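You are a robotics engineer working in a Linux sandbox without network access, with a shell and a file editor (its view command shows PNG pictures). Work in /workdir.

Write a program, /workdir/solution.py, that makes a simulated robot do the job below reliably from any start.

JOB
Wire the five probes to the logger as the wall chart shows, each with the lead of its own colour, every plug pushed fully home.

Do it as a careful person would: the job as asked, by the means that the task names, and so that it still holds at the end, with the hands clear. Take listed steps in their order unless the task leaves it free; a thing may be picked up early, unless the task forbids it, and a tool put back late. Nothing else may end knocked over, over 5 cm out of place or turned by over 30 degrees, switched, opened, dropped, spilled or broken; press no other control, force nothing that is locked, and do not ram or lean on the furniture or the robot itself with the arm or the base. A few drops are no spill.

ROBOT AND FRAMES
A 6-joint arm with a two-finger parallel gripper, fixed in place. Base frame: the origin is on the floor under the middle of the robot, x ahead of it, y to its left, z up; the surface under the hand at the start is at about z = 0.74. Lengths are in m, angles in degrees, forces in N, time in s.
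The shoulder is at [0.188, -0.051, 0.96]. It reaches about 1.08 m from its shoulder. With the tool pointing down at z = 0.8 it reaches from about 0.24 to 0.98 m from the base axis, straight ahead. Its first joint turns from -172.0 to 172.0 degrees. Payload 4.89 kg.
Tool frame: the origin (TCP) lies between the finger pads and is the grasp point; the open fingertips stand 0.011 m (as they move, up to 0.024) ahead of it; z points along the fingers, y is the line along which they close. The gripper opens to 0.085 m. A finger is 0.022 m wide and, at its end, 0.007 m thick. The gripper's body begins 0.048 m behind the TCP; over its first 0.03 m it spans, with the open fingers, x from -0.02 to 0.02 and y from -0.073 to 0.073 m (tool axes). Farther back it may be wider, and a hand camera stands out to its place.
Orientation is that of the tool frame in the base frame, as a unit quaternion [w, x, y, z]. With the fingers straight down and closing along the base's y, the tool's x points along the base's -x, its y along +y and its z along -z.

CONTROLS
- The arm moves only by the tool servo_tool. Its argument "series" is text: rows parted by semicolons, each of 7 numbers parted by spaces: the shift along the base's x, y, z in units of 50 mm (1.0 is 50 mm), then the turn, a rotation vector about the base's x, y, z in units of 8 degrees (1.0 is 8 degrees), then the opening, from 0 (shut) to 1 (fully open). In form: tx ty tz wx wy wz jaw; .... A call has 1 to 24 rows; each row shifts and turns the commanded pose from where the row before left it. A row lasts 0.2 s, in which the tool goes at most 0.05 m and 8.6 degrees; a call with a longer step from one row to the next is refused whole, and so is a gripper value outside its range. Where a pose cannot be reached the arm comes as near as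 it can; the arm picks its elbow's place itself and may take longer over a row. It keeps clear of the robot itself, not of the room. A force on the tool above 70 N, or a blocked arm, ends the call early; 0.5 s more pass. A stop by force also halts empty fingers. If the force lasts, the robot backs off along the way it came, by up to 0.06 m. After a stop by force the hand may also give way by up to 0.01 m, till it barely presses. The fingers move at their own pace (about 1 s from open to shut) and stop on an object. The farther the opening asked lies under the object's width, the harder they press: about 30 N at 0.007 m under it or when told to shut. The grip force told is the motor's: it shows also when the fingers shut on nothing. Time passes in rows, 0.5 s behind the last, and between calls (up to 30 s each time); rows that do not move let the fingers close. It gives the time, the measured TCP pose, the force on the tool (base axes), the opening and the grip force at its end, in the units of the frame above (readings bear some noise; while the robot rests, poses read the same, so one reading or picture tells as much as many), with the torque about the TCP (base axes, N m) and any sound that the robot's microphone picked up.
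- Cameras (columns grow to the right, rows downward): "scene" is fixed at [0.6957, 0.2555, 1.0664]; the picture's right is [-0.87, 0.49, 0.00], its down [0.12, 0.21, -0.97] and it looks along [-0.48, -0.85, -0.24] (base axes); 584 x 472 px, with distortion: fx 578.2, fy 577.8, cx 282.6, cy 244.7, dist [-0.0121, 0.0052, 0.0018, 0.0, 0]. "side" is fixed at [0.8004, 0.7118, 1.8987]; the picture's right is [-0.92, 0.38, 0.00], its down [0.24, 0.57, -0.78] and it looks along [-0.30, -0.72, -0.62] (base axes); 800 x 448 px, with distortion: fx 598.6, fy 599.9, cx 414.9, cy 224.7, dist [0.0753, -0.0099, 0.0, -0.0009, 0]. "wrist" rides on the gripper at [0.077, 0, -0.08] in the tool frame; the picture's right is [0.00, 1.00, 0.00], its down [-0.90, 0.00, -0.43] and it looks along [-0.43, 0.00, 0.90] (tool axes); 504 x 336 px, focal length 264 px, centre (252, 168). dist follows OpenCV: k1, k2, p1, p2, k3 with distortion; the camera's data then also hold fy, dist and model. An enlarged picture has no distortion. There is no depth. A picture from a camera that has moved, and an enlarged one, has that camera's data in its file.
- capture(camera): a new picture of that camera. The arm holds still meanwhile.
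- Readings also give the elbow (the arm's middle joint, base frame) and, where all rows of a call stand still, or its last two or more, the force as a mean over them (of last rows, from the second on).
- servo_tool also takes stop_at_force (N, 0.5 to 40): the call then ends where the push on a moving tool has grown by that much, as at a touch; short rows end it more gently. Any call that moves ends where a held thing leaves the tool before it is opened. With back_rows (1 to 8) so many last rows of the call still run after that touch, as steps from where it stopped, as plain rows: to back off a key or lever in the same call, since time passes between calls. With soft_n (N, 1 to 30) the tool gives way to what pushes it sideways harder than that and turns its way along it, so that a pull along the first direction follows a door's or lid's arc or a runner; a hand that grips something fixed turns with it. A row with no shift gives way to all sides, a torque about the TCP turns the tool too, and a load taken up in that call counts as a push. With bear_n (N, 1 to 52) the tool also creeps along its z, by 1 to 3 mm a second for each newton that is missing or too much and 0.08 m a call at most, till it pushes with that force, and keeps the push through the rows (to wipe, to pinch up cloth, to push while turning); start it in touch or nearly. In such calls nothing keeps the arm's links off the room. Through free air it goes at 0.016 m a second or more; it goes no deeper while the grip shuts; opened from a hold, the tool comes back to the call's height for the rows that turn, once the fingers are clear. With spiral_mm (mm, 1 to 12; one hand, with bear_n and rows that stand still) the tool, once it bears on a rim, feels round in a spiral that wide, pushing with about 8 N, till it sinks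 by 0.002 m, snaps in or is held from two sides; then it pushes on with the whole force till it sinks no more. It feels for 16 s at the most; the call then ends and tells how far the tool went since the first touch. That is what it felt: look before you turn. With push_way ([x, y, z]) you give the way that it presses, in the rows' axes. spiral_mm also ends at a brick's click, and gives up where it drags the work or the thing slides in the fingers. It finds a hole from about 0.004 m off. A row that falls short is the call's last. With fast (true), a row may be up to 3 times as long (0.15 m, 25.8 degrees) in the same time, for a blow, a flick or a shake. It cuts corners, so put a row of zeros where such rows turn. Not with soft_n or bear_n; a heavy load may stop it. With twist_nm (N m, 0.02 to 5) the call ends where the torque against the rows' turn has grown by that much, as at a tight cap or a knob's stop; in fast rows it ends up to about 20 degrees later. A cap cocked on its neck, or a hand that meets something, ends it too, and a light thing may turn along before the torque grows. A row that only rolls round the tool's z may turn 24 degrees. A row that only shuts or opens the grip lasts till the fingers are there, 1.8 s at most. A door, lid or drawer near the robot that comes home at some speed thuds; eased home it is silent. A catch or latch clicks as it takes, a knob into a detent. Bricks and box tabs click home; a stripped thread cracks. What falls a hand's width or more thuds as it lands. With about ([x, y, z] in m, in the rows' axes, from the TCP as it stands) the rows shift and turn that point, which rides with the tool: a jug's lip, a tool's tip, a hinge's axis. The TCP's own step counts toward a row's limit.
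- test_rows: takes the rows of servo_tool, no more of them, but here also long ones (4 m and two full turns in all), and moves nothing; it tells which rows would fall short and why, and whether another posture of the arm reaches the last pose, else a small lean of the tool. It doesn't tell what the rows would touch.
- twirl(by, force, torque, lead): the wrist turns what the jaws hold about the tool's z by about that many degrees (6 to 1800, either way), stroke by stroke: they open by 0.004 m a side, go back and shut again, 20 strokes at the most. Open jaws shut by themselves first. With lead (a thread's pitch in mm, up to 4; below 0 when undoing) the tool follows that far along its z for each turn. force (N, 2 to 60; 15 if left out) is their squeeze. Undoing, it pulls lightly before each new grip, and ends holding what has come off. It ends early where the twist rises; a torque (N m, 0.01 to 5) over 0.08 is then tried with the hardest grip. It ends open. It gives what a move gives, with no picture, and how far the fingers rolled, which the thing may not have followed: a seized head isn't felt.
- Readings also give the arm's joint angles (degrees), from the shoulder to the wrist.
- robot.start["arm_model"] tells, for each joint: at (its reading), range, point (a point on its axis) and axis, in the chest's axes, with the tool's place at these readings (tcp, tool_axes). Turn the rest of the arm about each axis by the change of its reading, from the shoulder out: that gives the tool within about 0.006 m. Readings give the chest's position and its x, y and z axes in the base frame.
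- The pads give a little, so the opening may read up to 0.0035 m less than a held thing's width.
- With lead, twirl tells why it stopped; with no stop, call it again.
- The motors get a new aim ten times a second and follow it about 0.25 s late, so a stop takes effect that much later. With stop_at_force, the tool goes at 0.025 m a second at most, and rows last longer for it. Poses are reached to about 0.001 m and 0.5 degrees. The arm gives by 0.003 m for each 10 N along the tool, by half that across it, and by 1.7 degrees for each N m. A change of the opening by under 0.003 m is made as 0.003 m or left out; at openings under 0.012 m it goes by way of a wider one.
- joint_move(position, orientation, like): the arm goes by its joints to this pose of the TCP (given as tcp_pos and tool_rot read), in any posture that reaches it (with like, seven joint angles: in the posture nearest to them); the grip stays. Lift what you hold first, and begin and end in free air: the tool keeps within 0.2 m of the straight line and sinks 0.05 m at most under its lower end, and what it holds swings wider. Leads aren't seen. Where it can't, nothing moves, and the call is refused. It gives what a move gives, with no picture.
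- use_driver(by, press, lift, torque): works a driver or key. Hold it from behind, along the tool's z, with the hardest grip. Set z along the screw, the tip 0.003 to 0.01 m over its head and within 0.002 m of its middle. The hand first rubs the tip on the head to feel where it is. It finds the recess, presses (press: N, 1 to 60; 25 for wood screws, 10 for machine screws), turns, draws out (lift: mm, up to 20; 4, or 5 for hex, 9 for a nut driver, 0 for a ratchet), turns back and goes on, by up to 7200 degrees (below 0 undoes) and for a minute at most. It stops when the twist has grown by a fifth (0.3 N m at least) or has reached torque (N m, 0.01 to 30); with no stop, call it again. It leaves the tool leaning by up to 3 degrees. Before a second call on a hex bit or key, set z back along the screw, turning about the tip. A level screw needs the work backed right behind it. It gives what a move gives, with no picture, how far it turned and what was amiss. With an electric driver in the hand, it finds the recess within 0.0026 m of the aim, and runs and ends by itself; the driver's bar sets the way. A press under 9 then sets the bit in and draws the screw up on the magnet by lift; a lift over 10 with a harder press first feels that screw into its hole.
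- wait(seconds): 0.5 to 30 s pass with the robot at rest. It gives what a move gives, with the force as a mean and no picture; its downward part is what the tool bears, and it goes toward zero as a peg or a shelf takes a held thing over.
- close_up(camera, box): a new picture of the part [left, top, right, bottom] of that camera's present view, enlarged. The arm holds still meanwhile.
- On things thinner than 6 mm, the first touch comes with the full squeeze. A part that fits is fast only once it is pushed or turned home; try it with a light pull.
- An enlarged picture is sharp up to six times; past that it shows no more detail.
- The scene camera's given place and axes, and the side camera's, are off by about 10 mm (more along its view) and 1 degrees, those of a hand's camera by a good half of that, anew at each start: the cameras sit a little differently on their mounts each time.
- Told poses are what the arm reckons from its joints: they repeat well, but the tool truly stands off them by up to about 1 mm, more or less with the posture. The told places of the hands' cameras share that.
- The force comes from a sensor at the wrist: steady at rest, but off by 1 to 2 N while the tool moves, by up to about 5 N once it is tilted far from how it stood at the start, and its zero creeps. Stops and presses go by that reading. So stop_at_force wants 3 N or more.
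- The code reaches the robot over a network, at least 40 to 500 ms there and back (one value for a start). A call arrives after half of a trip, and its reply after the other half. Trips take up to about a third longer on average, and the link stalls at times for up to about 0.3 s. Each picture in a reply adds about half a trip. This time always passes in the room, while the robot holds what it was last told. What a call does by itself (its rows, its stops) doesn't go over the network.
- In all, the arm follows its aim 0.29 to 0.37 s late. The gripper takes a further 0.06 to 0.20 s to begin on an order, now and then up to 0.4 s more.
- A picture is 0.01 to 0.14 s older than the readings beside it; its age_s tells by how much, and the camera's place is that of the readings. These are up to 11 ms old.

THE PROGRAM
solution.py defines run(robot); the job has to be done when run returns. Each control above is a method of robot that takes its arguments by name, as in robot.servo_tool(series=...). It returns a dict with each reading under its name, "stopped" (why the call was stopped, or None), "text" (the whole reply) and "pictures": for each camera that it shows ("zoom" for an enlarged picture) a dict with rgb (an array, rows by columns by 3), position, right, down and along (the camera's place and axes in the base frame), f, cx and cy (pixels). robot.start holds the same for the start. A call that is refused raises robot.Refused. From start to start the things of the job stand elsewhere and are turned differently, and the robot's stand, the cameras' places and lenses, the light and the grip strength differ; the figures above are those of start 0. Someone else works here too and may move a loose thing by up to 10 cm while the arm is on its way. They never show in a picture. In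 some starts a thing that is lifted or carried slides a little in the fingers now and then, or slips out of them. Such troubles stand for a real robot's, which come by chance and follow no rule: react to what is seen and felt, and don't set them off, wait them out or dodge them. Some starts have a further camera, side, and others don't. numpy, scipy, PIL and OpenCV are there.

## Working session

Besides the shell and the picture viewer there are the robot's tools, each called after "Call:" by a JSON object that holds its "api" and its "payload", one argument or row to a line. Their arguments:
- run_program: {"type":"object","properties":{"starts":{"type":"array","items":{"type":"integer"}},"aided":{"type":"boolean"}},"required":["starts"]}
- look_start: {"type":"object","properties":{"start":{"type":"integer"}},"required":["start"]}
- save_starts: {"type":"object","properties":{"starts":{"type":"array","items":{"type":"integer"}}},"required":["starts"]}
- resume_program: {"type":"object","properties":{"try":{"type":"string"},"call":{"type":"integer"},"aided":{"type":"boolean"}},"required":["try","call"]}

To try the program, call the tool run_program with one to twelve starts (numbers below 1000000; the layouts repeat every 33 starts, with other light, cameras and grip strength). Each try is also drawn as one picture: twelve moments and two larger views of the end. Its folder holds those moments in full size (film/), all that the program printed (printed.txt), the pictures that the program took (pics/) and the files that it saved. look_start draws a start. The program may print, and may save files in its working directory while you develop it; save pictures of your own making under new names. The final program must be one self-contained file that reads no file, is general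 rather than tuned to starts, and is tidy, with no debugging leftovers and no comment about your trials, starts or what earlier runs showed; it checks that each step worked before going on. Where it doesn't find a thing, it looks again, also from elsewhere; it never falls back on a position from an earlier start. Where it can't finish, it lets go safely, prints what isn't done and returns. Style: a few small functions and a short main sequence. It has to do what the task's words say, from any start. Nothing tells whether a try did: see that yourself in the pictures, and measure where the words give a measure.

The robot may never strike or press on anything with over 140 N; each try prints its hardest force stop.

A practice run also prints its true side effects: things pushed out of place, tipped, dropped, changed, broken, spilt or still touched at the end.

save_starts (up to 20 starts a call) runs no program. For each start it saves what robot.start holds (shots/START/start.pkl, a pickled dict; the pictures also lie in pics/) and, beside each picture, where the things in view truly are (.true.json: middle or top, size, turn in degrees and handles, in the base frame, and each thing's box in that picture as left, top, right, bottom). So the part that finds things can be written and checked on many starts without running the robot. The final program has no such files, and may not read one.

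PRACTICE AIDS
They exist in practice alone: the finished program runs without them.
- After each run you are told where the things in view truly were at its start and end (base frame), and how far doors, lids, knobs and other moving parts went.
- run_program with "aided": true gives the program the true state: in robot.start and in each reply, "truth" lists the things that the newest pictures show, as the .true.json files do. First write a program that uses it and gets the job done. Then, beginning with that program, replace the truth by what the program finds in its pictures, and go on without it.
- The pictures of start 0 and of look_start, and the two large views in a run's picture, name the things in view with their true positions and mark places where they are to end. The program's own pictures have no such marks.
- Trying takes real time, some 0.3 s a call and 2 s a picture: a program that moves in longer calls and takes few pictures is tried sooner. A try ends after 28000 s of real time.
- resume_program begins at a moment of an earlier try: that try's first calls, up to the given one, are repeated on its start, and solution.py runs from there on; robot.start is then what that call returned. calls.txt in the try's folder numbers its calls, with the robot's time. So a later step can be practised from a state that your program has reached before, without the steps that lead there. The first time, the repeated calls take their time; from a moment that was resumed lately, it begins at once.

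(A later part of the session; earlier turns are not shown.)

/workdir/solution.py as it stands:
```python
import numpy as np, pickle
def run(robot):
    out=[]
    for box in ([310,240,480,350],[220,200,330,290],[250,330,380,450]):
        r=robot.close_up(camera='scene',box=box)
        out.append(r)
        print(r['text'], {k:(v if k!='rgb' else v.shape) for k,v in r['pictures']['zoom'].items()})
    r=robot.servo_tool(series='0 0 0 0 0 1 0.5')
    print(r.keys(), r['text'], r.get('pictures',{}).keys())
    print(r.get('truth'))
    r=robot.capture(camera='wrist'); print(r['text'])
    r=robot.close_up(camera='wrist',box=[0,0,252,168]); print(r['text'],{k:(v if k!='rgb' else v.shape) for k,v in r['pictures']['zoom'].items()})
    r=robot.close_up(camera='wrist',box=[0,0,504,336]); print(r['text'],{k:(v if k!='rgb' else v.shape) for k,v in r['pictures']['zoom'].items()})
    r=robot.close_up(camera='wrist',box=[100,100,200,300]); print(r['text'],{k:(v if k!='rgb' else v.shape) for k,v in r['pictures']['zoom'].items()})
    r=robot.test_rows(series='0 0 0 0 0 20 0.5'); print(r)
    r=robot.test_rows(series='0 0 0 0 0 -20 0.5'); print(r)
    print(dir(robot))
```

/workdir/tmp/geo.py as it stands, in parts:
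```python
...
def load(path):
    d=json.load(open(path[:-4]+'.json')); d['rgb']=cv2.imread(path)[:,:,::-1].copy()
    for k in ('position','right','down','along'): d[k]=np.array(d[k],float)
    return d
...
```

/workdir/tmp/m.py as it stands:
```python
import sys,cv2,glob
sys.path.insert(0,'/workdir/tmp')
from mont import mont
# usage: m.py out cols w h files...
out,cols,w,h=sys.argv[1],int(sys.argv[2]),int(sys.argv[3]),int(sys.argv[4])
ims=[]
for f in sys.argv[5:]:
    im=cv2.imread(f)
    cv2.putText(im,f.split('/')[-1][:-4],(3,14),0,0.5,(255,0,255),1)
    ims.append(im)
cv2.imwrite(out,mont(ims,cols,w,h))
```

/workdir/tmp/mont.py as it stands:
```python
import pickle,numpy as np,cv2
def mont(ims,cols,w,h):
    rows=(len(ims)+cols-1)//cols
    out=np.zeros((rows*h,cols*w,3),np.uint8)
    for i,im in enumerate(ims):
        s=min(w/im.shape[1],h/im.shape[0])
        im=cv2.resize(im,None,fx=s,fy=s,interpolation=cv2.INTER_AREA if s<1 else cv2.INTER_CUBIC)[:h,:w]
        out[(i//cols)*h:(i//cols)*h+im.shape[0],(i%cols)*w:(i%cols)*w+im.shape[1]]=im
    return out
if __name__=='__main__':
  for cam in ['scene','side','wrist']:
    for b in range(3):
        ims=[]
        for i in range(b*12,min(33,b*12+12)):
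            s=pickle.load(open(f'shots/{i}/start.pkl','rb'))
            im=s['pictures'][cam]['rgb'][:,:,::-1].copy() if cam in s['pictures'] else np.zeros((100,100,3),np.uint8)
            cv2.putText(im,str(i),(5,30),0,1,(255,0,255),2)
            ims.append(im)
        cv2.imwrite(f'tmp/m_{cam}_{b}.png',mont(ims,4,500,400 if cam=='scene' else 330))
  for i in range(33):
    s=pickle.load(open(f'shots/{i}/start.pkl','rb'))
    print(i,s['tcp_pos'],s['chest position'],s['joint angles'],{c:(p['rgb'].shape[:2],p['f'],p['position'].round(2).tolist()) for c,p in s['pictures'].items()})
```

```bash
cd /workdir; cat > lib0.py <<'E'
import numpy as np, pickle, time
from scipy.spatial.transform import Rotation as Rot
np.set_printoptions(precision=4,suppress=True,linewidth=200)
Z=np.array([0,0,1.])
def unit(v): return np.asarray(v,float)/np.linalg.norm(v)
def down_pose(heading,tilt=0.,roll=0.):
    """tool -x points along heading (deg); tilt>0 leans the fingers forward"""
    return (Rot.from_euler('z',heading,degrees=True)*Rot.from_euler('x',roll,degrees=True)*Rot.from_euler('y',180-tilt,degrees=True)).as_matrix()
class Arm:
    def __init__(s,robot):
        s.robot=robot; s.take(robot.start); s.jaw=min(1,s.r['grip_width']/.085); s.log=[]
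    def take(s,r):
        s.r=r; s.p=np.array(r['tcp_pos']); q=r['tool_rot']; s.R=Rot.from_quat([*q[1:],q[0]]).as_matrix(); s.F=np.array(r['wrist_force'])
        return r
    def rows(s,rows,**k):
        txt='; '.join(' '.join('%.4f'%x for x in [*(np.array(d)/.05),*(np.degrees(w)/8),j]) for d,w,j in rows)
        return s.take(s.robot.servo_tool(series=txt,**k))
    def go(s,p=None,R=None,jaw=None,step=.045,turn=8,**k):
        p=s.p if p is None else np.array(p); R=s.R if R is None else R
        if jaw is not None: s.jaw=jaw
        d=p-s.p; w=Rot.from_matrix(R@s.R.T).as_rotvec()
        n=max(1,int(np.ceil(max(np.linalg.norm(d)/step,np.degrees(np.linalg.norm(w))/turn))))
        rows=[(d/n,w/n,s.jaw)]*n
        for i in range(0,n,24):
            r=s.rows(rows[i:i+24],**k)
            if r['stopped']: break
        return r
    def show(s,tag=''):
        r=s.r; print(tag,'t',r['time_s'],'p',s.p,'F',r['wrist_force'],'M',r['moment'],'w',r['grip_width'],r['gripper_force'],'J',r['joint angles'],r['stopped'],[k for k in r if k not in ('stopped','text','time_s','tcp_pos','tool_rot','wrist_force','moment','grip_width','gripper_force','joint angles','elbow',"joints allow a turn about the tool's z of",'chest position','chest axes','truth','pictures')])
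    def pic(s,cam='wrist',box=None):
        r=s.robot.capture(camera=cam) if box is None else s.robot.close_up(camera=cam,box=[int(round(b)) for b in box])
        c=r['pictures'][cam if box is None else 'zoom']; c['tcp']=s.p.copy(); c['R']=s.R.copy(); c['width']=s.r['grip_width']; s.log.append(c); return c
E
cat lib0.py > solution.py; cat >> solution.py <<'E'
def run(robot):
    a=Arm(robot); t0=time.time()
    n=np.array([0.7175,-0.6966,0]); t=np.array([-0.6966,-0.7175,0]); H=-44.15
    L=np.array([0.2166,-0.7834,0.773]); P=np.array([0.4332,-0.5778,0.796])
    for tgt in (L,P):
      for back,up,tilt,dh in ((.10,.10,0,0),(.10,.06,25,0),(.07,.05,15,30),(.07,.05,15,-30)):
        h=np.radians(H+dh); dirn=np.array([np.cos(h),np.sin(h),0])
        R=down_pose(H+dh,tilt)
        a.go(tgt-dirn*back+Z*up,R,1.0); a.show(); print(time.time()-t0)
        a.pic(); a.pic('wrist',[126,168,378,336]); print(time.time()-t0)
    a.go(a.p+Z*.1-n*.1,down_pose(H))
    for j in (1,.6,.3,.15,0):
        a.go(jaw=j); a.show(); a.pic()
    pickle.dump(a.log,open('log.pkl','wb'))
E
```

```text
(no output)
```

Call:
{"api": "run_program", "payload": {
  "starts": [13],
  "aided": true
}}

```text
start 13: the program ran to its end; ended at 28 s after 35 calls; force stops 0; side effects: none; picture: runs/005_start13/film.png
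truly, at the start (base frame, m): red lead middle [0.174, -0.614, 0.746]; red plug middle [0.055, -0.731, 0.747], turned 41.0 degrees; red plug middle [0.064, -0.669, 0.747], turned 35.0 degrees; yellow lead middle [0.167, -0.61, 0.744]; yellow plug middle [0.202, -0.445, 0.746], turned 49.0 degrees; yellow plug middle [0.227, -0.506, 0.747], turned -106.0 degrees; blue lead middle [0.53, -0.407, 0.743]; blue plug middle [0.383, -0.325, 0.746], turned 141.0 degrees; blue plug middle [0.443, -0.331, 0.746], turned 110.0 degrees; green lead middle [0.108, -0.674, 0.744]; green plug middle [-0.06, -0.671, 0.746], turned -142.0 degrees; green plug middle [-0.006, -0.637, 0.746], turned -81.0 degrees; white lead middle [0.284, -0.536, 0.743]; white plug middle [0.353, -0.389, 0.746], turned 174.0 degrees; white plug middle [0.367, -0.439, 0.746], turned 47.0 degrees
truly, at the end (base frame, m): red lead middle [0.174, -0.614, 0.746]; red plug middle [0.055, -0.731, 0.747], turned 41.0 degrees; red plug middle [0.064, -0.669, 0.747], turned 35.0 degrees; yellow lead middle [0.167, -0.61, 0.744]; yellow plug middle [0.202, -0.445, 0.746], turned 49.0 degrees; yellow plug middle [0.227, -0.506, 0.747], turned -106.0 degrees; blue lead middle [0.53, -0.407, 0.743]; blue plug middle [0.383, -0.325, 0.746], turned 141.0 degrees; blue plug middle [0.443, -0.331, 0.746], turned 110.0 degrees; green lead middle [0.108, -0.674, 0.744]; green plug middle [-0.06, -0.671, 0.746], turned -142.0 degrees; green plug middle [-0.006, -0.637, 0.746], turned -81.0 degrees; white lead middle [0.284, -0.536, 0.743]; white plug middle [0.353, -0.389, 0.746], turned 174.0 degrees; white plug middle [0.367, -0.439, 0.746], turned 47.0 degrees
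 t 2.1 p [ 0.145  -0.7133  0.8731] F [0.4, 0.6, 0.1] M [-0.09, 0.05, 0.0] w 0.0853 0.1 J [-93.9, 37.6, 0.0, 79.9, 117.2, 90.3, -49.9] None []
1.0705902576446533
2.497277021408081
 t 4.0 p [ 0.1449 -0.7137  0.8332] F [0.3, 0.7, 1.8] M [-0.04, 0.13, -0.06] w 0.0853 0.0 J [-101.1, 36.3, 0.0, 98.4, 149.3, 69.0, -54.1] None []
3.7124593257904053
5.089301109313965
 t 6.0 p [ 0.1492 -0.7656  0.8237] F [0.3, 0.0, 0.9] M [-0.01, 0.09, 0.0] w 0.0853 0.2 J [-98.1, 45.7, 0.0, 75.4, 122.4, 74.9, -83.8] None []
6.136648178100586
7.660006761550903
 t 8.7 p [ 0.1971 -0.7163  0.8228] F [0.4, 0.8, 0.6] M [-0.09, 0.06, -0.04] w 0.0853 0.1 J [-91.2, 38.4, 0.0, 93.4, 146.2, 85.8, -15.9] None []
9.64432168006897
11.131615400314331
 t 11.3 p [ 0.3613 -0.5088  0.8966] F [-0.2, 0.3, 0.5] M [-0.05, 0.01, -0.02] w 0.0853 0.0 J [-72.4, 20.8, 0.0, 103.1, 123.9, 90.2, -28.5] None []
12.860317707061768
14.591670036315918
 t 13.3 p [ 0.3616 -0.5079  0.8558] F [0.3, 0.4, 1.6] M [0.02, 0.12, -0.04] w 0.0853 0.1 J [-78.1, 20.9, 0.0, 123.2, 165.2, 76.5, -31.7] None []
15.676172733306885
17.054572105407715
 t 15.2 p [ 0.3653 -0.5606  0.8454] F [0.3, 0.7, 0.5] M [-0.1, 0.07, -0.02] w 0.0853 0.0 J [-78.8, 27.7, 0.0, 105.4, 139.5, 76.5, -63.7] None []
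17.908323764801025
19.210286855697632
 t 18.0 p [ 0.4141 -0.5103  0.8463] F [0.2, 0.8, 0.6] M [-0.11, 0.03, -0.04] w 0.0853 0.1 J [-67.0, 25.7, 0.0, 111.8, 152.3, 91.8, 6.9] None []
21.006773948669434
22.70526933670044
 t 21.1 p [ 0.3422 -0.4407  0.9462] F [0.3, 0.2, -0.3] M [-0.03, 0.05, 0.0] w 0.0853 0.0 J [-72.3, 8.6, 0.0, 110.8, 119.5, 89.9, -28.3] None ['mean force']
 t 22.9 p [ 0.3422 -0.4407  0.9463] F [0.3, 0.3, -0.2] M [-0.04, 0.04, 0.0] w 0.0513 0.1 J [-72.3, 8.6, 0.0, 110.8, 119.5, 89.9, -28.3] None ['mean force']
 t 24.6 p [ 0.3422 -0.4407  0.9463] F [0.3, 0.3, -0.2] M [-0.04, 0.05, -0.01] w 0.0252 0.0 J [-72.3, 8.6, 0.0, 110.8, 119.5, 89.9, -28.3] None ['mean force']
 t 26.1 p [ 0.3422 -0.4407  0.9463] F [0.4, 0.2, -0.1] M [-0.02, 0.06, -0.01] w 0.0122 0.0 J [-72.3, 8.6, 0.0, 110.8, 119.5, 89.9, -28.3] None ['mean force']
 t 27.5 p [ 0.3422 -0.4407  0.9463] F [0.3, 0.2, 0.2] M [-0.03, 0.05, 0.0] w 0.0 27.8 J [-72.3, 8.6, 0.0, 110.8, 119.5, 89.9, -28.3] None ['mean force']
```

```bash
cd /workdir; d=$(ls -d runs/* | tail -1); cat $d/printed.txt; ls $d $d/pics; python3 tmp/m.py tmp/a.png 4 504 336 $(ls $d/pics/*.png | grep -v 000_)
```

```text
 t 2.1 p [ 0.145  -0.7133  0.8731] F [0.4, 0.6, 0.1] M [-0.09, 0.05, 0.0] w 0.0853 0.1 J [-93.9, 37.6, 0.0, 79.9, 117.2, 90.3, -49.9] None []
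1.0705902576446533
2.497277021408081
 t 4.0 p [ 0.1449 -0.7137  0.8332] F [0.3, 0.7, 1.8] M [-0.04, 0.13, -0.06] w 0.0853 0.0 J [-101.1, 36.3, 0.0, 98.4, 149.3, 69.0, -54.1] None []
3.7124593257904053
5.089301109313965
 t 6.0 p [ 0.1492 -0.7656  0.8237] F [0.3, 0.0, 0.9] M [-0.01, 0.09, 0.0] w 0.0853 0.2 J [-98.1, 45.7, 0.0, 75.4, 122.4, 74.9, -83.8] None []
6.136648178100586
7.660006761550903
 t 8.7 p [ 0.1971 -0.7163  0.8228] F [0.4, 0.8, 0.6] M [-0.09, 0.06, -0.04] w 0.0853 0.1 J [-91.2, 38.4, 0.0, 93.4, 146.2, 85.8, -15.9] None []
9.64432168006897
11.131615400314331
 t 11.3 p [ 0.3613 -0.5088  0.8966] F [-0.2, 0.3, 0.5] M [-0.05, 0.01, -0.02] w 0.0853 0.0 J [-72.4, 20.8, 0.0, 103.1, 123.9, 90.2, -28.5] None []
12.860317707061768
14.591670036315918
 t 13.3 p [ 0.3616 -0.5079  0.8558] F [0.3, 0.4, 1.6] M [0.02, 0.12, -0.04] w 0.0853 0.1 J [-78.1, 20.9, 0.0, 123.2, 165.2, 76.5, -31.7] None []
15.676172733306885
17.054572105407715
 t 15.2 p [ 0.3653 -0.5606  0.8454] F [0.3, 0.7, 0.5] M [-0.1, 0.07, -0.02] w 0.0853 0.0 J [-78.8, 27.7, 0.0, 105.4, 139.5, 76.5, -63.7] None []
17.908323764801025
19.210286855697632
 t 18.0 p [ 0.4141 -0.5103  0.8463] F [0.2, 0.8, 0.6] M [-0.11, 0.03, -0.04] w 0.0853 0.1 J [-67.0, 25.7, 0.0, 111.8, 152.3, 91.8, 6.9] None []
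21.006773948669434
22.70526933670044
 t 21.1 p [ 0.3422 -0.4407  0.9462] F [0.3, 0.2, -0.3] M [-0.03, 0.05, 0.0] w 0.0853 0.0 J [-72.3, 8.6, 0.0, 110.8, 119.5, 89.9, -28.3] None ['mean force']
 t 22.9 p [ 0.3422 -0.4407  0.9463] F [0.3, 0.3, -0.2] M [-0.04, 0.04, 0.0] w 0.0513 0.1 J [-72.3, 8.6, 0.0, 110.8, 119.5, 89.9, -28.3] None ['mean force']
 t 24.6 p [ 0.3422 -0.4407  0.9463] F [0.3, 0.3, -0.2] M [-0.04, 0.05, -0.01] w 0.0252 0.0 J [-72.3, 8.6, 0.0, 110.8, 119.5, 89.9, -28.3] None ['mean force']
 t 26.1 p [ 0.3422 -0.4407  0.9463] F [0.4, 0.2, -0.1] M [-0.02, 0.06, -0.01] w 0.0122 0.0 J [-72.3, 8.6, 0.0, 110.8, 119.5, 89.9, -28.3] None ['mean force']
 t 27.5 p [ 0.3422 -0.4407  0.9463] F [0.3, 0.2, 0.2] M [-0.03, 0.05, 0.0] w 0.0 27.8 J [-72.3, 8.6, 0.0, 110.8, 119.5, 89.9, -28.3] None ['mean force']
runs/005_start13:
calls.txt
film
film.png
log.pkl
pics
printed.txt
solution.py

runs/005_start13/pics:
000_scene.json
000_scene.png
000_side.json
000_side.png
000_wrist.json
000_wrist.png
002_wrist.json
002_wrist.png
003_zoom.json
003_zoom.png
005_wrist.json
005_wrist.png
006_zoom.json
006_zoom.png
009_wrist.json
009_wrist.png
010_zoom.json
010_zoom.png
012_wrist.json
012_wrist.png
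013_zoom.json
013_zoom.png
016_wrist.json
016_wrist.png
017_zoom.json
017_zoom.png
019_wrist.json
019_wrist.png
020_zoom.json
020_zoom.png
022_wrist.json
022_wrist.png
023_zoom.json
023_zoom.png
026_wrist.json
026_wrist.png
027_zoom.json
027_zoom.png
030_wrist.json
030_wrist.png
032_wrist.json
032_wrist.png
035_wrist.json
035_wrist.png
037_wrist.json
037_wrist.png
039_wrist.json
039_wrist.png
```

View /workdir/tmp/a.png

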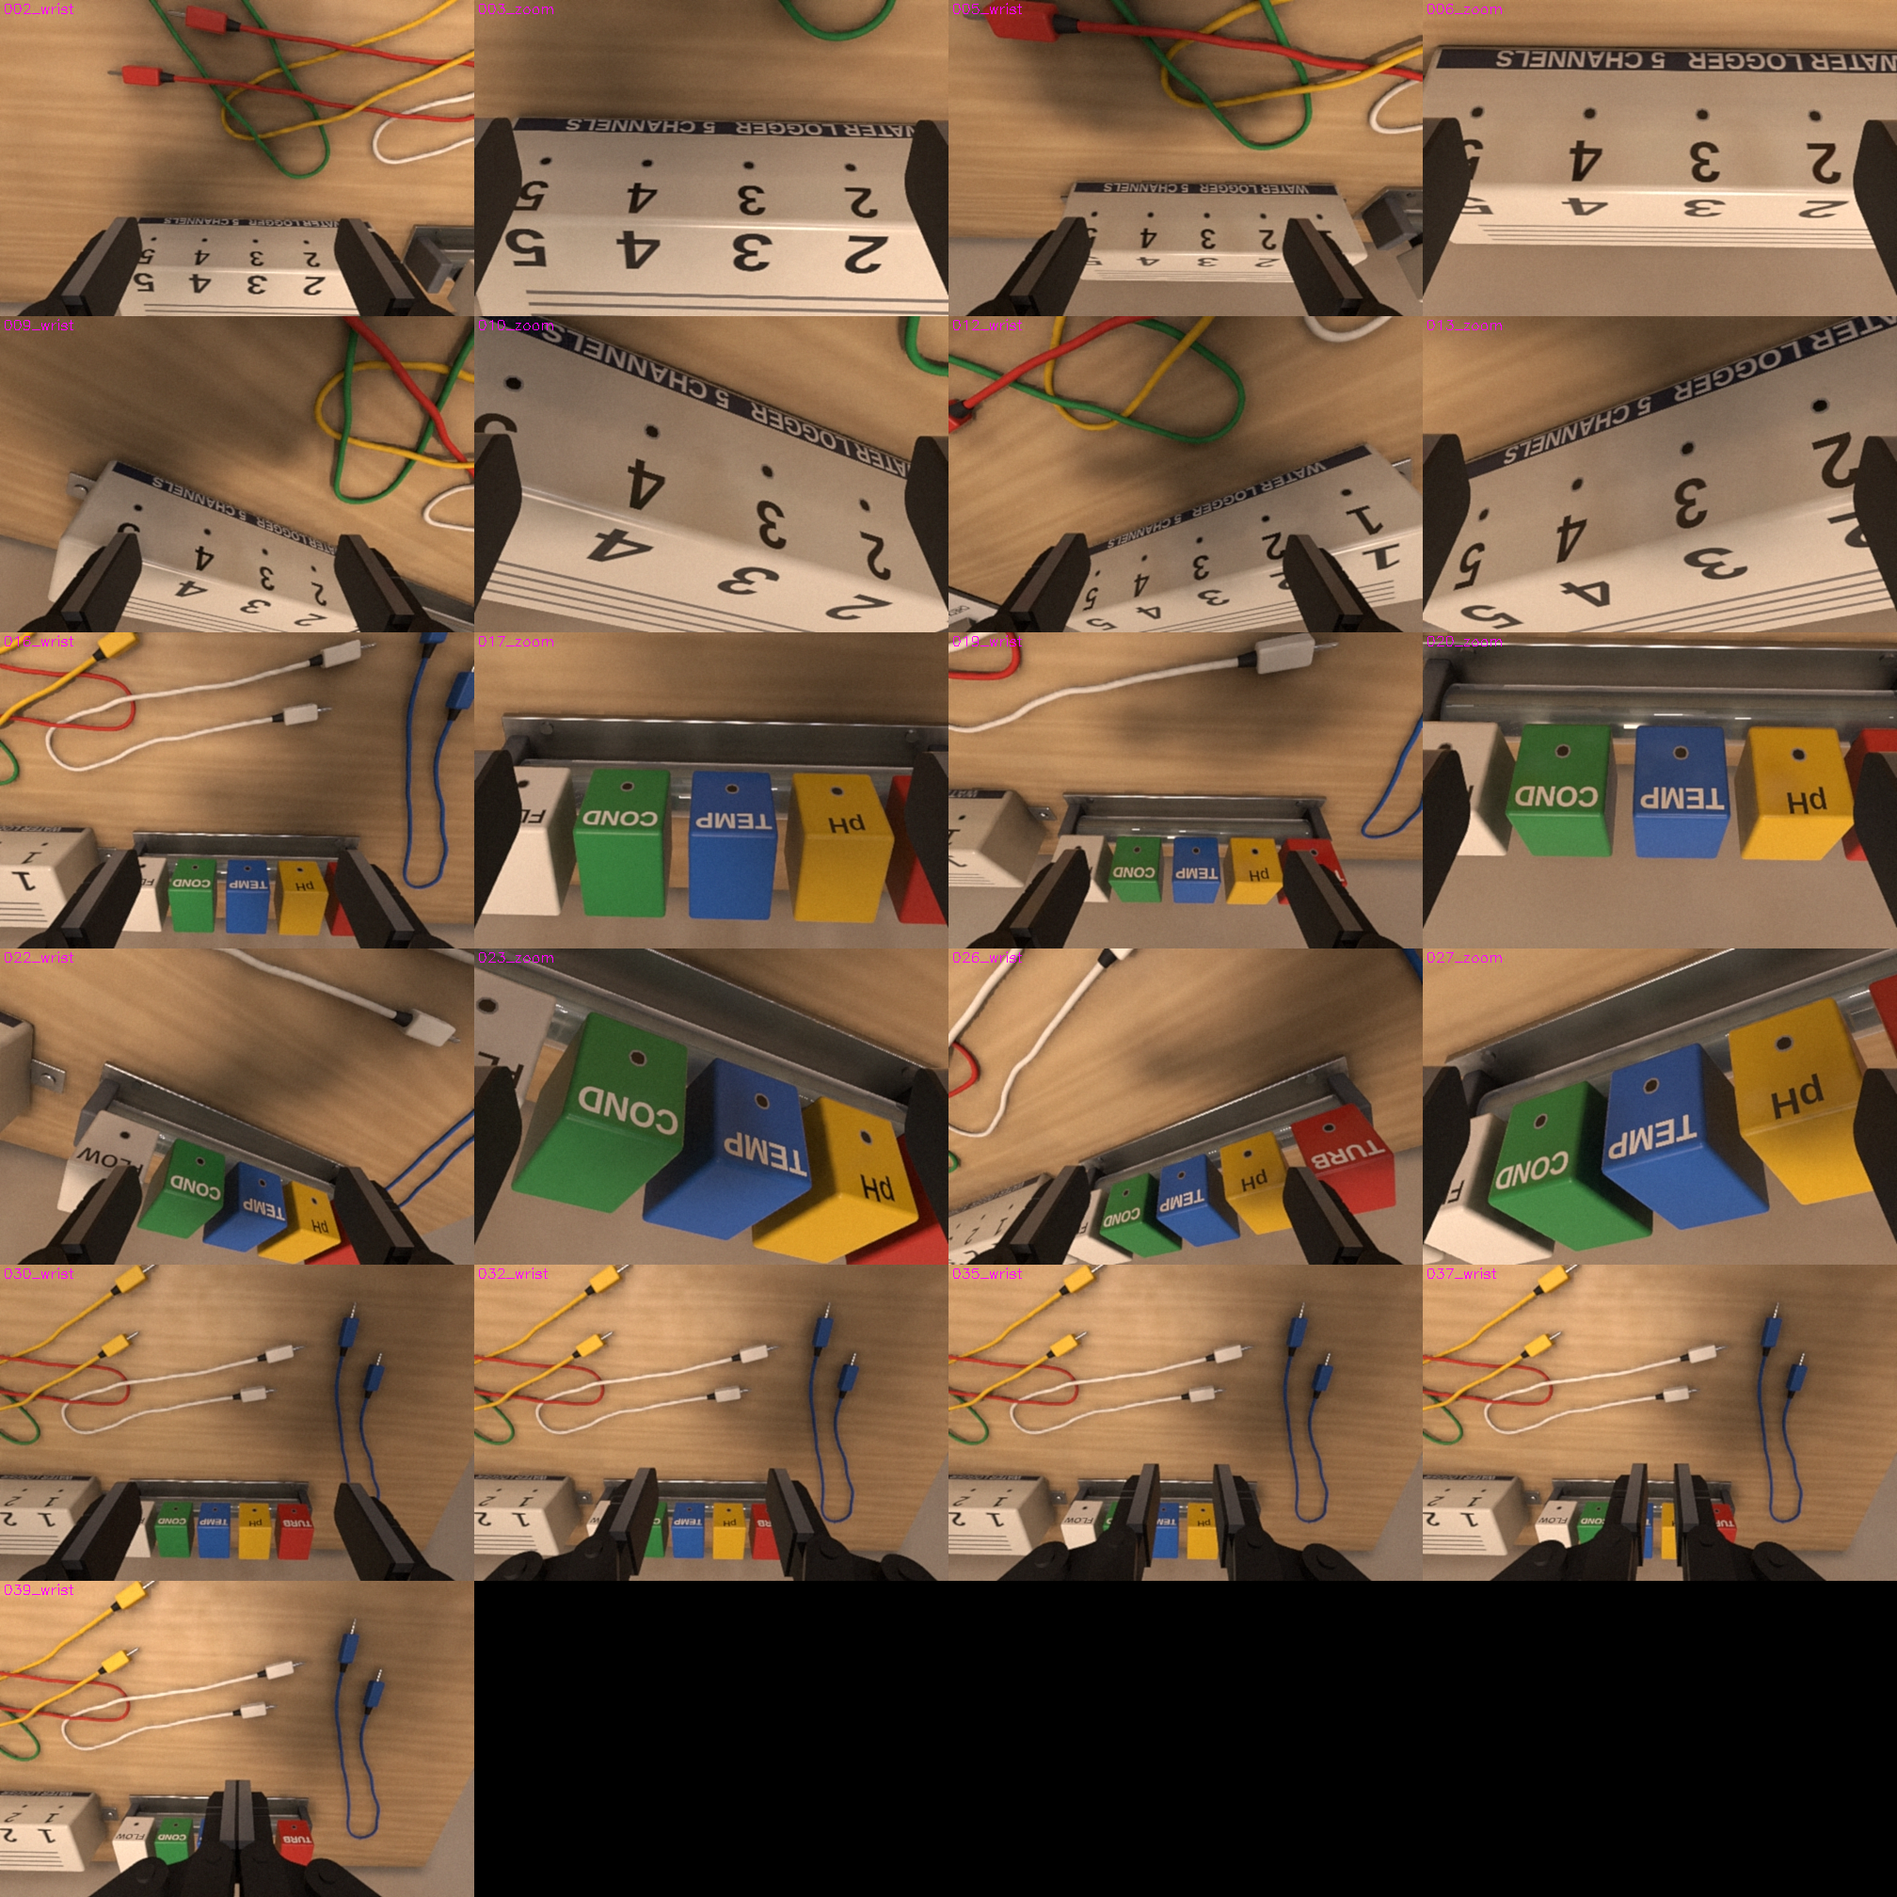

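```bash
cd /workdir; cat > tmp/t2.py <<'E'
import sys,pickle; sys.path.insert(0,'tmp')
import numpy as np,cv2
from scipy.spatial.transform import Rotation as Rot
from scipy.optimize import least_squares
from mont import mont
np.set_printoptions(precision=4,suppress=True,linewidth=200)
log=pickle.load(open('runs/005_start13/log.pkl','rb'))
for c in log[:6]:
    C=np.c_[c['right'],c['down'],c['along']]
    print(c['R'].T@(c['position']-c['tcp']), Rot.from_matrix(c['R'].T@C).as_euler('xyz',degrees=True))
def proj(c,X,cal):
    C=np.c_[c['right'],c['down'],c['along']]; p=c['position']+C@cal[:3]; C=C@Rot.from_rotvec(cal[3:6]).as_matrix()
    q=(X-p)@C; return np.stack([c['cx']+c['f']*q[...,0]/q[...,2],c['cy']+c['f']*q[...,1]/q[...,2]],-1)
n=np.array([0.7175,-0.6966,0]); t=np.array([-0.6966,-0.7175,0]);Z=np.array([0,0,1.])
L=np.array([0.2166,-0.7834,0.773]); P=np.array([0.4332,-0.5778,0.796])
def patch(c,o,cal,half=.016,res=.0002):
    g=np.arange(-half,half+1e-9,res); X=o+g[None,:,None]*t-g[:,None,None]*Z
    uv=(proj(c,X,cal)-.5).astype(np.float32)
    return cv2.remap(c['rgb'],uv[...,0],uv[...,1],cv2.INTER_LINEAR),X
def holes(x):
    out=[]
    for o,a in ((x[0:3],x[3]),(x[4:7],x[7])):
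        tt=np.array([np.sin(a),-np.cos(a),0]); out+=[o+tt*(k-2)*x[8] for k in range(5)]
    return np.array(out)
x=np.r_[L,-.77,P,-.77,.045,np.zeros(6)]
for it,half in enumerate((.014,.007)):
  obs=[];ims=[]
  for i,c in enumerate(log[:16]):
    for k,h in enumerate(holes(x)):
        if (k<5)!=(i<8): continue
        im,X=patch(c,h,x[9:],half)
        g=im.max(2).astype(np.float32)
        yy,xx=np.mgrid[-22:23,-22:23]*.2; r=np.hypot(xx,yy); T=(r>2.2).astype(np.float32)
        s=cv2.matchTemplate(g,T,cv2.TM_CCOEFF_NORMED); _,m,_,(u,v)=cv2.minMaxLoc(s)
        if m>.8 and 0<u<s.shape[1]-1 and 0<v<s.shape[0]-1:
            du=.5*(s[v,u-1]-s[v,u+1])/(s[v,u-1]-2*s[v,u]+s[v,u+1]);dv=.5*(s[v-1,u]-s[v+1,u])/(s[v-1,u]-2*s[v,u]+s[v+1,u])
            obs.append((i,k,proj(c,X[v+22,u+22]+(du*t-dv*Z)*.0002,x[9:]))); ims.append(im[:,:,::-1])
  def res(x):
    H=holes(x); return np.concatenate([(proj(log[i],H[k],x[9:])-uv)/log[i]['f']*np.linalg.norm(H[k]-log[i]['position'])*1e3 for i,k,uv in obs])
  s=least_squares(res,x,loss='soft_l1',f_scale=.2,x_scale=.01); x=s.x
  print(len(obs),x,np.std(s.fun),np.abs(s.fun).max(),np.degrees(x[[3,7,12,13,14]]))
  print(np.sqrt(np.diag(np.linalg.inv(s.jac.T@s.jac)))*.2*1e3)
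print(holes(x)); print(repr(x.tolist()))
cv2.imwrite('tmp/a.png',mont(ims,12,120,120))
E
python3 tmp/t2.py
```

```text
[ 0.0772 -0.0004 -0.0791] [-25.6136  -0.0647  90.0773]
[ 0.0772 -0.0001 -0.0793] [-25.7011  -0.1252  90.0884]
[ 0.0767 -0.0004 -0.0794] [-25.5382  -0.0327  90.0683]
[ 0.0767 -0.0003 -0.0793] [-25.5481  -0.0196  90.0811]
[ 0.0768 -0.0003 -0.0795] [-25.459   -0.0485  90.0867]
[ 0.0768 -0.0002 -0.0794] [-25.4644  -0.0865  90.1213]
14 [ 0.2188 -0.7646  0.7754 -0.7844  0.4239 -0.559   0.8027 -0.7852  0.0453 -0.0002 -0.0005  0.0093 -0.0015 -0.0059 -0.0026] 0.07846687477591513 0.24602830040574483 [-44.9412 -44.987   -0.0838  -0.336   -0.1471]
[ 0.8732  1.4983  2.1956 13.1364  0.9107  0.6965  2.5999 17.5309  1.0911  2.0448  3.5358  2.9515  9.23    9.2135  8.2065]
60 [ 0.2187 -0.764   0.7743 -0.784   0.4238 -0.5589  0.8013 -0.7838  0.0458  0.0003 -0.0018  0.0081  0.0001 -0.0091 -0.0036] 0.10160728034887984 0.4161811022320865 [-44.9202 -44.9059   0.0078  -0.5188  -0.2037]
[0.1102 0.1307 0.4789 1.8605 0.1137 0.139  0.4604 2.0677 0.2138 0.2369 0.6281 0.6659 0.9642 0.9843 1.2416]
[[ 0.2833 -0.6991  0.7743]
 [ 0.251  -0.7316  0.7743]
 [ 0.2187 -0.764   0.7743]
 [ 0.1863 -0.7964  0.7743]
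 [ 0.154  -0.8289  0.7743]
 [ 0.4885 -0.494   0.8013]
 [ 0.4562 -0.5264  0.8013]
 [ 0.4238 -0.5589  0.8013]
 [ 0.3915 -0.5913  0.8013]
 [ 0.3592 -0.6237  0.8013]]
[0.2186535595152022, -0.7640088790649021, 0.774262268262792, -0.7840056502039889, 0.42383506460822756, -0.5588572978829859, 0.8013326745918953, -0.7837558519057324, 0.04580577141138816, 0.000329667404104208, -0.0018166761670009356, 0.008097836733537995, 0.00013644235926054944, -0.009054129775778848, -0.0035545849915266897]
```

View /workdir/tmp/a.png

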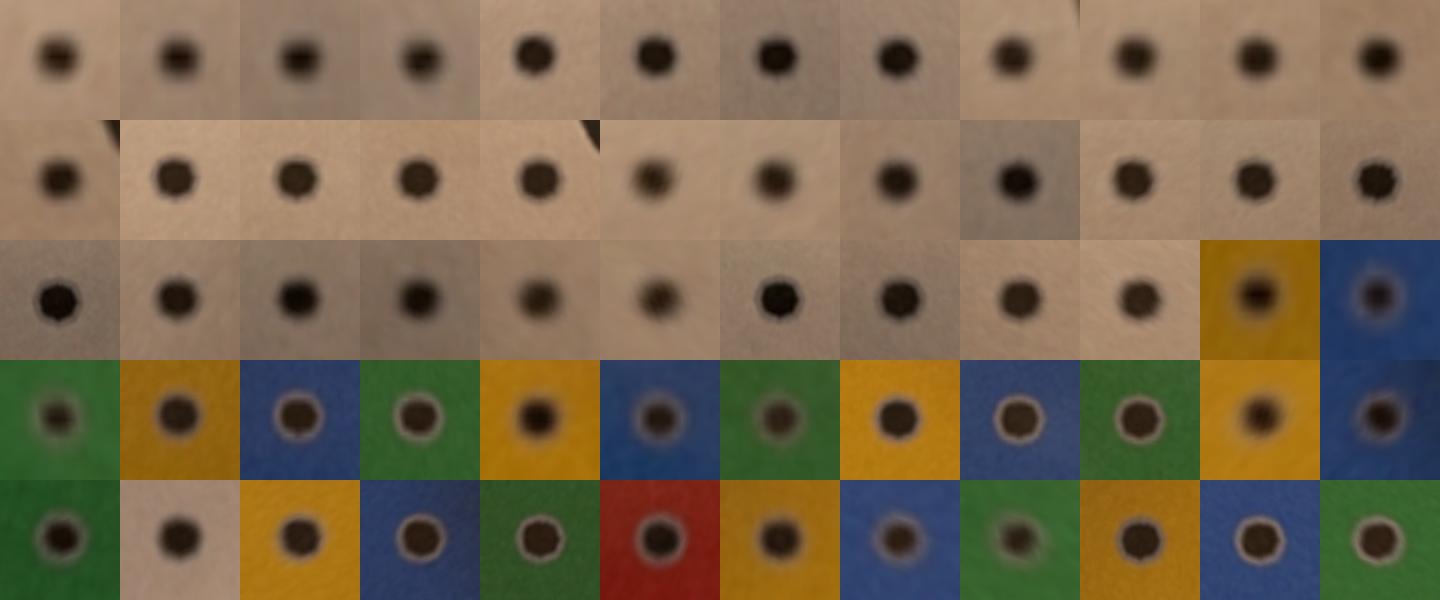

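```bash
cd /workdir; cat > tmp/t3.py <<'E'
import sys,pickle; sys.path.insert(0,'tmp')
import numpy as np,cv2
from scipy.spatial.transform import Rotation as Rot
np.set_printoptions(precision=4,suppress=True,linewidth=200)
log=pickle.load(open('runs/005_start13/log.pkl','rb'))
cal=np.array([0.000329667404104208, -0.0018166761670009356, 0.008097836733537995, 0.00013644235926054944, -0.009054129775778848, -0.0035545849915266897])
def proj(c,X,cal):
    C=np.c_[c['right'],c['down'],c['along']]; p=c['position']+C@cal[:3]; C=C@Rot.from_rotvec(cal[3:6]).as_matrix()
    q=(X-p)@C; return np.stack([c['cx']+c['f']*q[...,0]/q[...,2],c['cy']+c['f']*q[...,1]/q[...,2]],-1)
c=log[16]
gx=np.arange(.33,.48,.0002); gy=np.arange(-.29,-.47,-.0002)
X=np.stack(np.broadcast_arrays(gx[None],gy[:,None],.7465),-1)
uv=(proj(c,X,cal)-.5).astype(np.float32)
cv2.imwrite('tmp/a.png',cv2.remap(c['rgb'],uv[...,0],uv[...,1],cv2.INTER_CUBIC)[:,:,::-1])
E
python3 tmp/t3.py
```

```text
(no output)
```

View /workdir/tmp/a.png

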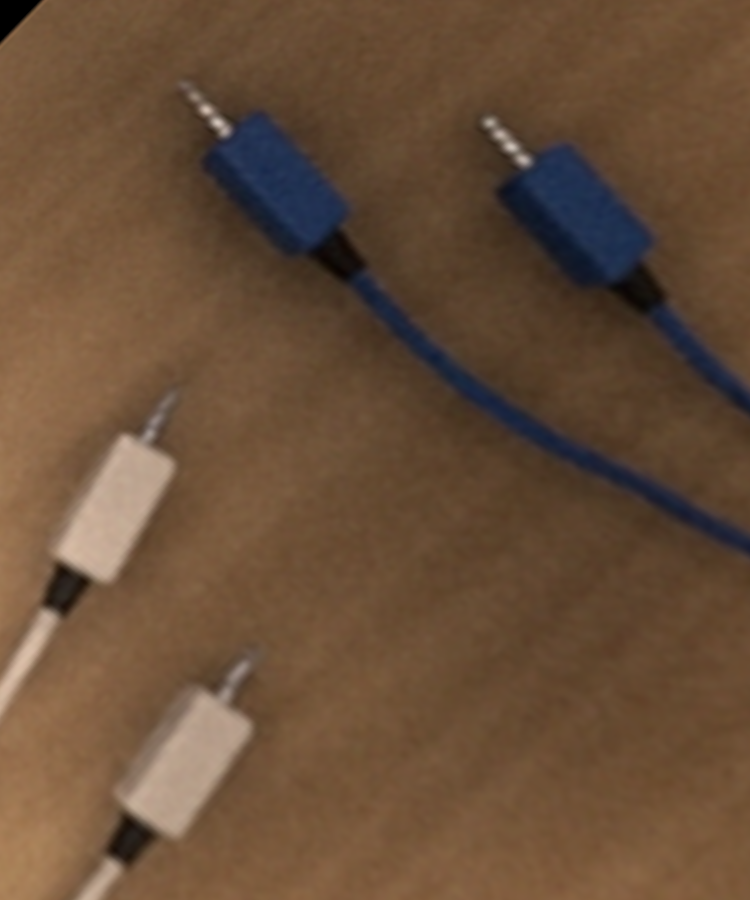

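```bash
cd /workdir; cat lib0.py > solution.py; cat >> solution.py <<'E'
def hd(h): return np.array([np.cos(np.radians(h)),np.sin(np.radians(h)),0])
def run(robot):
    a=Arm(robot); t0=time.time()
    b=np.array([0.3672,-0.4424,0.7465]); h=57
    R=down_pose(h); g=b-hd(h)*.002
    a.go(g+Z*.10,R,.35); a.show(); a.pic()
    a.go(g+Z*.045,R); a.show(); a.pic(); a.pic('wrist',[189,168,315,252])
    a.go(g+Z*.0,R,stop_at_force=4); a.show('touch'); print(a.r['text'])
    robot.wait(seconds=.5)
    a.take(robot.wait(seconds=.5)); a.show()
    a.go(a.p+Z*.003); a.show(); a.pic(); a.pic('wrist',[189,168,315,336])
    a.go(jaw=0); a.show('grip'); a.pic(); a.pic('wrist',[189,168,315,336])
    zg=a.p[2]
    a.go(a.p+Z*.07); a.show('lift'); a.pic(); a.pic('wrist',[189,168,315,336]); a.pic('scene')
    H=-44.91; n=hd(H); S=np.array([0.3592,-0.6237,0.8013]); R=down_pose(H)
    off=zg-.7465
    a.go(S-n*.06+Z*(off+.02),R); a.show('near'); a.pic(); a.pic('scene')
    a.go(S-n*.034+Z*off,R); a.show('near'); a.pic(); a.pic('wrist',[189,168,315,336]); a.pic('wrist',[210,240,294,296]); a.pic('scene',[260,200,360,280])
    pickle.dump(a.log,open('log.pkl','wb'))
E
cat > tmp/last.sh <<'E'
d=$(ls -d /workdir/runs/* | tail -1); echo $d; python3 /workdir/tmp/m.py /workdir/tmp/a.png ${1:-4} 504 336 $(ls $d/pics/*.png | grep -v 000_)
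E
```

```text
(no output)
```

Call:
{"api": "run_program", "payload": {
  "starts": [13],
  "aided": true
}}

```text
start 13: the program ran to its end; ended at 19 s after 26 calls; force stops 0; side effects: white lead b is still touched; picture: runs/006_start13/film.png
truly, at the start (base frame, m): red lead middle [0.174, -0.614, 0.746]; red plug middle [0.055, -0.731, 0.747], turned 41.0 degrees; red plug middle [0.064, -0.669, 0.747], turned 35.0 degrees; yellow lead middle [0.167, -0.61, 0.744]; yellow plug middle [0.202, -0.445, 0.746], turned 49.0 degrees; yellow plug middle [0.227, -0.506, 0.747], turned -106.0 degrees; blue lead middle [0.53, -0.407, 0.743]; blue plug middle [0.383, -0.325, 0.746], turned 141.0 degrees; blue plug middle [0.443, -0.331, 0.746], turned 110.0 degrees; green lead middle [0.108, -0.674, 0.744]; green plug middle [-0.06, -0.671, 0.746], turned -142.0 degrees; green plug middle [-0.006, -0.637, 0.746], turned -81.0 degrees; white lead middle [0.284, -0.536, 0.743]; white plug middle [0.353, -0.389, 0.746], turned 174.0 degrees; white plug middle [0.367, -0.439, 0.746], turned 47.0 degrees
truly, at the end (base frame, m): red lead middle [0.174, -0.614, 0.746]; red plug middle [0.055, -0.731, 0.747], turned 41.0 degrees; red plug middle [0.064, -0.669, 0.747], turned 35.0 degrees; yellow lead middle [0.167, -0.61, 0.744]; yellow plug middle [0.202, -0.445, 0.746], turned 47.0 degrees; yellow plug middle [0.227, -0.506, 0.747], turned -106.0 degrees; blue lead middle [0.53, -0.407, 0.743]; blue plug middle [0.383, -0.325, 0.746], turned 141.0 degrees; blue plug middle [0.443, -0.331, 0.746], turned 110.0 degrees; green lead middle [0.108, -0.674, 0.744]; green plug middle [-0.06, -0.671, 0.746], turned -139.0 degrees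; green plug middle [-0.006, -0.637, 0.746], turned -82.0 degrees; white lead middle [0.268, -0.545, 0.756]; white plug middle [0.352, -0.389, 0.746], turned -19.0 degrees; white plug middle [0.338, -0.603, 0.802], turned -4.0 degrees
 t 2.3 p [ 0.3667 -0.4438  0.8469] F [0.5, 0.2, 0.3] M [-0.02, 0.07, -0.01] w 0.0292 0.1 J [-69.6, 19.3, 0.0, 114.7, 134.1, 90.3, -126.9] None []
 t 3.6 p [ 0.3655 -0.4443  0.7911] F [0.2, -0.2, 0.0] M [0.0, 0.03, 0.0] w 0.0292 0.0 J [-70.0, 25.5, 0.0, 116.9, 142.2, 89.7, -126.7] None []
touch t 6.2 p [ 0.3658 -0.4446  0.7637] F [0.7, 0.4, 1.4] M [0.03, 0.12, 0.0] w 0.0292 0.1 J [-70.0, 28.9, 0.0, 117.4, 146.2, 89.8, -126.7] stopped in row 1: the force on the tool changed by as much as was asked; the commanded pose now lies on the row's line, as far along as the tool got ['stopped in row 1']
time_s: 6.2
tcp_pos: [0.3658, -0.4446, 0.7637]
tool_rot: [0.003, -0.475, 0.88, 0.0]
wrist_force: [0.7, 0.4, 1.4]
moment: [0.03, 0.12, 0.0]
grip_width: 0.0292
gripper_force: 0.1
joint angles: [-70.0, 28.9, 0.0, 117.4, 146.2, 89.8, -126.7]
elbow: [0.1368, -0.1908, 1.332]
joints allow a turn about the tool's z of: [300.0, -40.0]
chest position: [-0.0001, 0.0001, 0.9601]
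chest axes: [[1.0, 0.0, 0.0], [0.0, 1.0, -0.0001], [0.0, 0.0001, 1.0]]
stopped in row 1: the force on the tool changed by as much as was asked; the commanded pose now lies on the row's line, as far along as the tool got
 t 8.5 p [ 0.3658 -0.4447  0.7637] F [0.4, 0.1, 0.8] M [0.02, 0.08, 0.0] w 0.0292 0.6 J [-70.0, 28.9, 0.0, 117.4, 146.2, 89.7, -126.7] None ['mean force']
 t 9.4 p [ 0.3658 -0.4447  0.7671] F [0.2, 0.1, 0.2] M [-0.03, 0.03, 0.01] w 0.0292 0.0 J [-70.0, 28.5, 0.0, 117.4, 145.8, 89.7, -126.7] None []
grip t 11.3 p [ 0.3658 -0.4447  0.7669] F [0.4, 0.1, 0.4] M [-0.02, 0.06, 0.01] w 0.0133 37.7 J [-70.0, 28.5, 0.0, 117.4, 145.8, 89.7, -126.7] None ['mean force']
lift t 12.8 p [ 0.3656 -0.4444  0.8365] F [0.3, 0.1, 0.2] M [-0.04, 0.06, -0.01] w 0.0133 38.4 J [-70.0, 20.4, 0.0, 115.1, 135.4, 89.7, -126.7] None []
near t 16.8 p [ 0.3166 -0.5808  0.8417] F [0.5, 0.6, 0.2] M [-0.1, 0.09, 0.0] w 0.0133 37.3 J [-78.4, 30.3, 0.0, 98.1, 128.1, 89.9, -33.9] None []
near t 18.1 p [ 0.3353 -0.5998  0.822 ] F [-0.1, 0.4, 0.1] M [-0.06, -0.03, -0.01] w 0.0133 38.1 J [-77.1, 34.6, 0.0, 94.1, 128.5, 89.9, -32.2] None []
```

```bash
cd /workdir; bash tmp/last.sh; cat $(ls -d runs/* | tail -1)/calls.txt | tail -8
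```

```text
/workdir/runs/006_start13
19 16.8 s servo_tool
20 16.9 s capture
21 17.1 s capture
22 18.1 s servo_tool
23 18.2 s capture
24 18.4 s close_up
25 18.6 s close_up
26 18.8 s close_up
```

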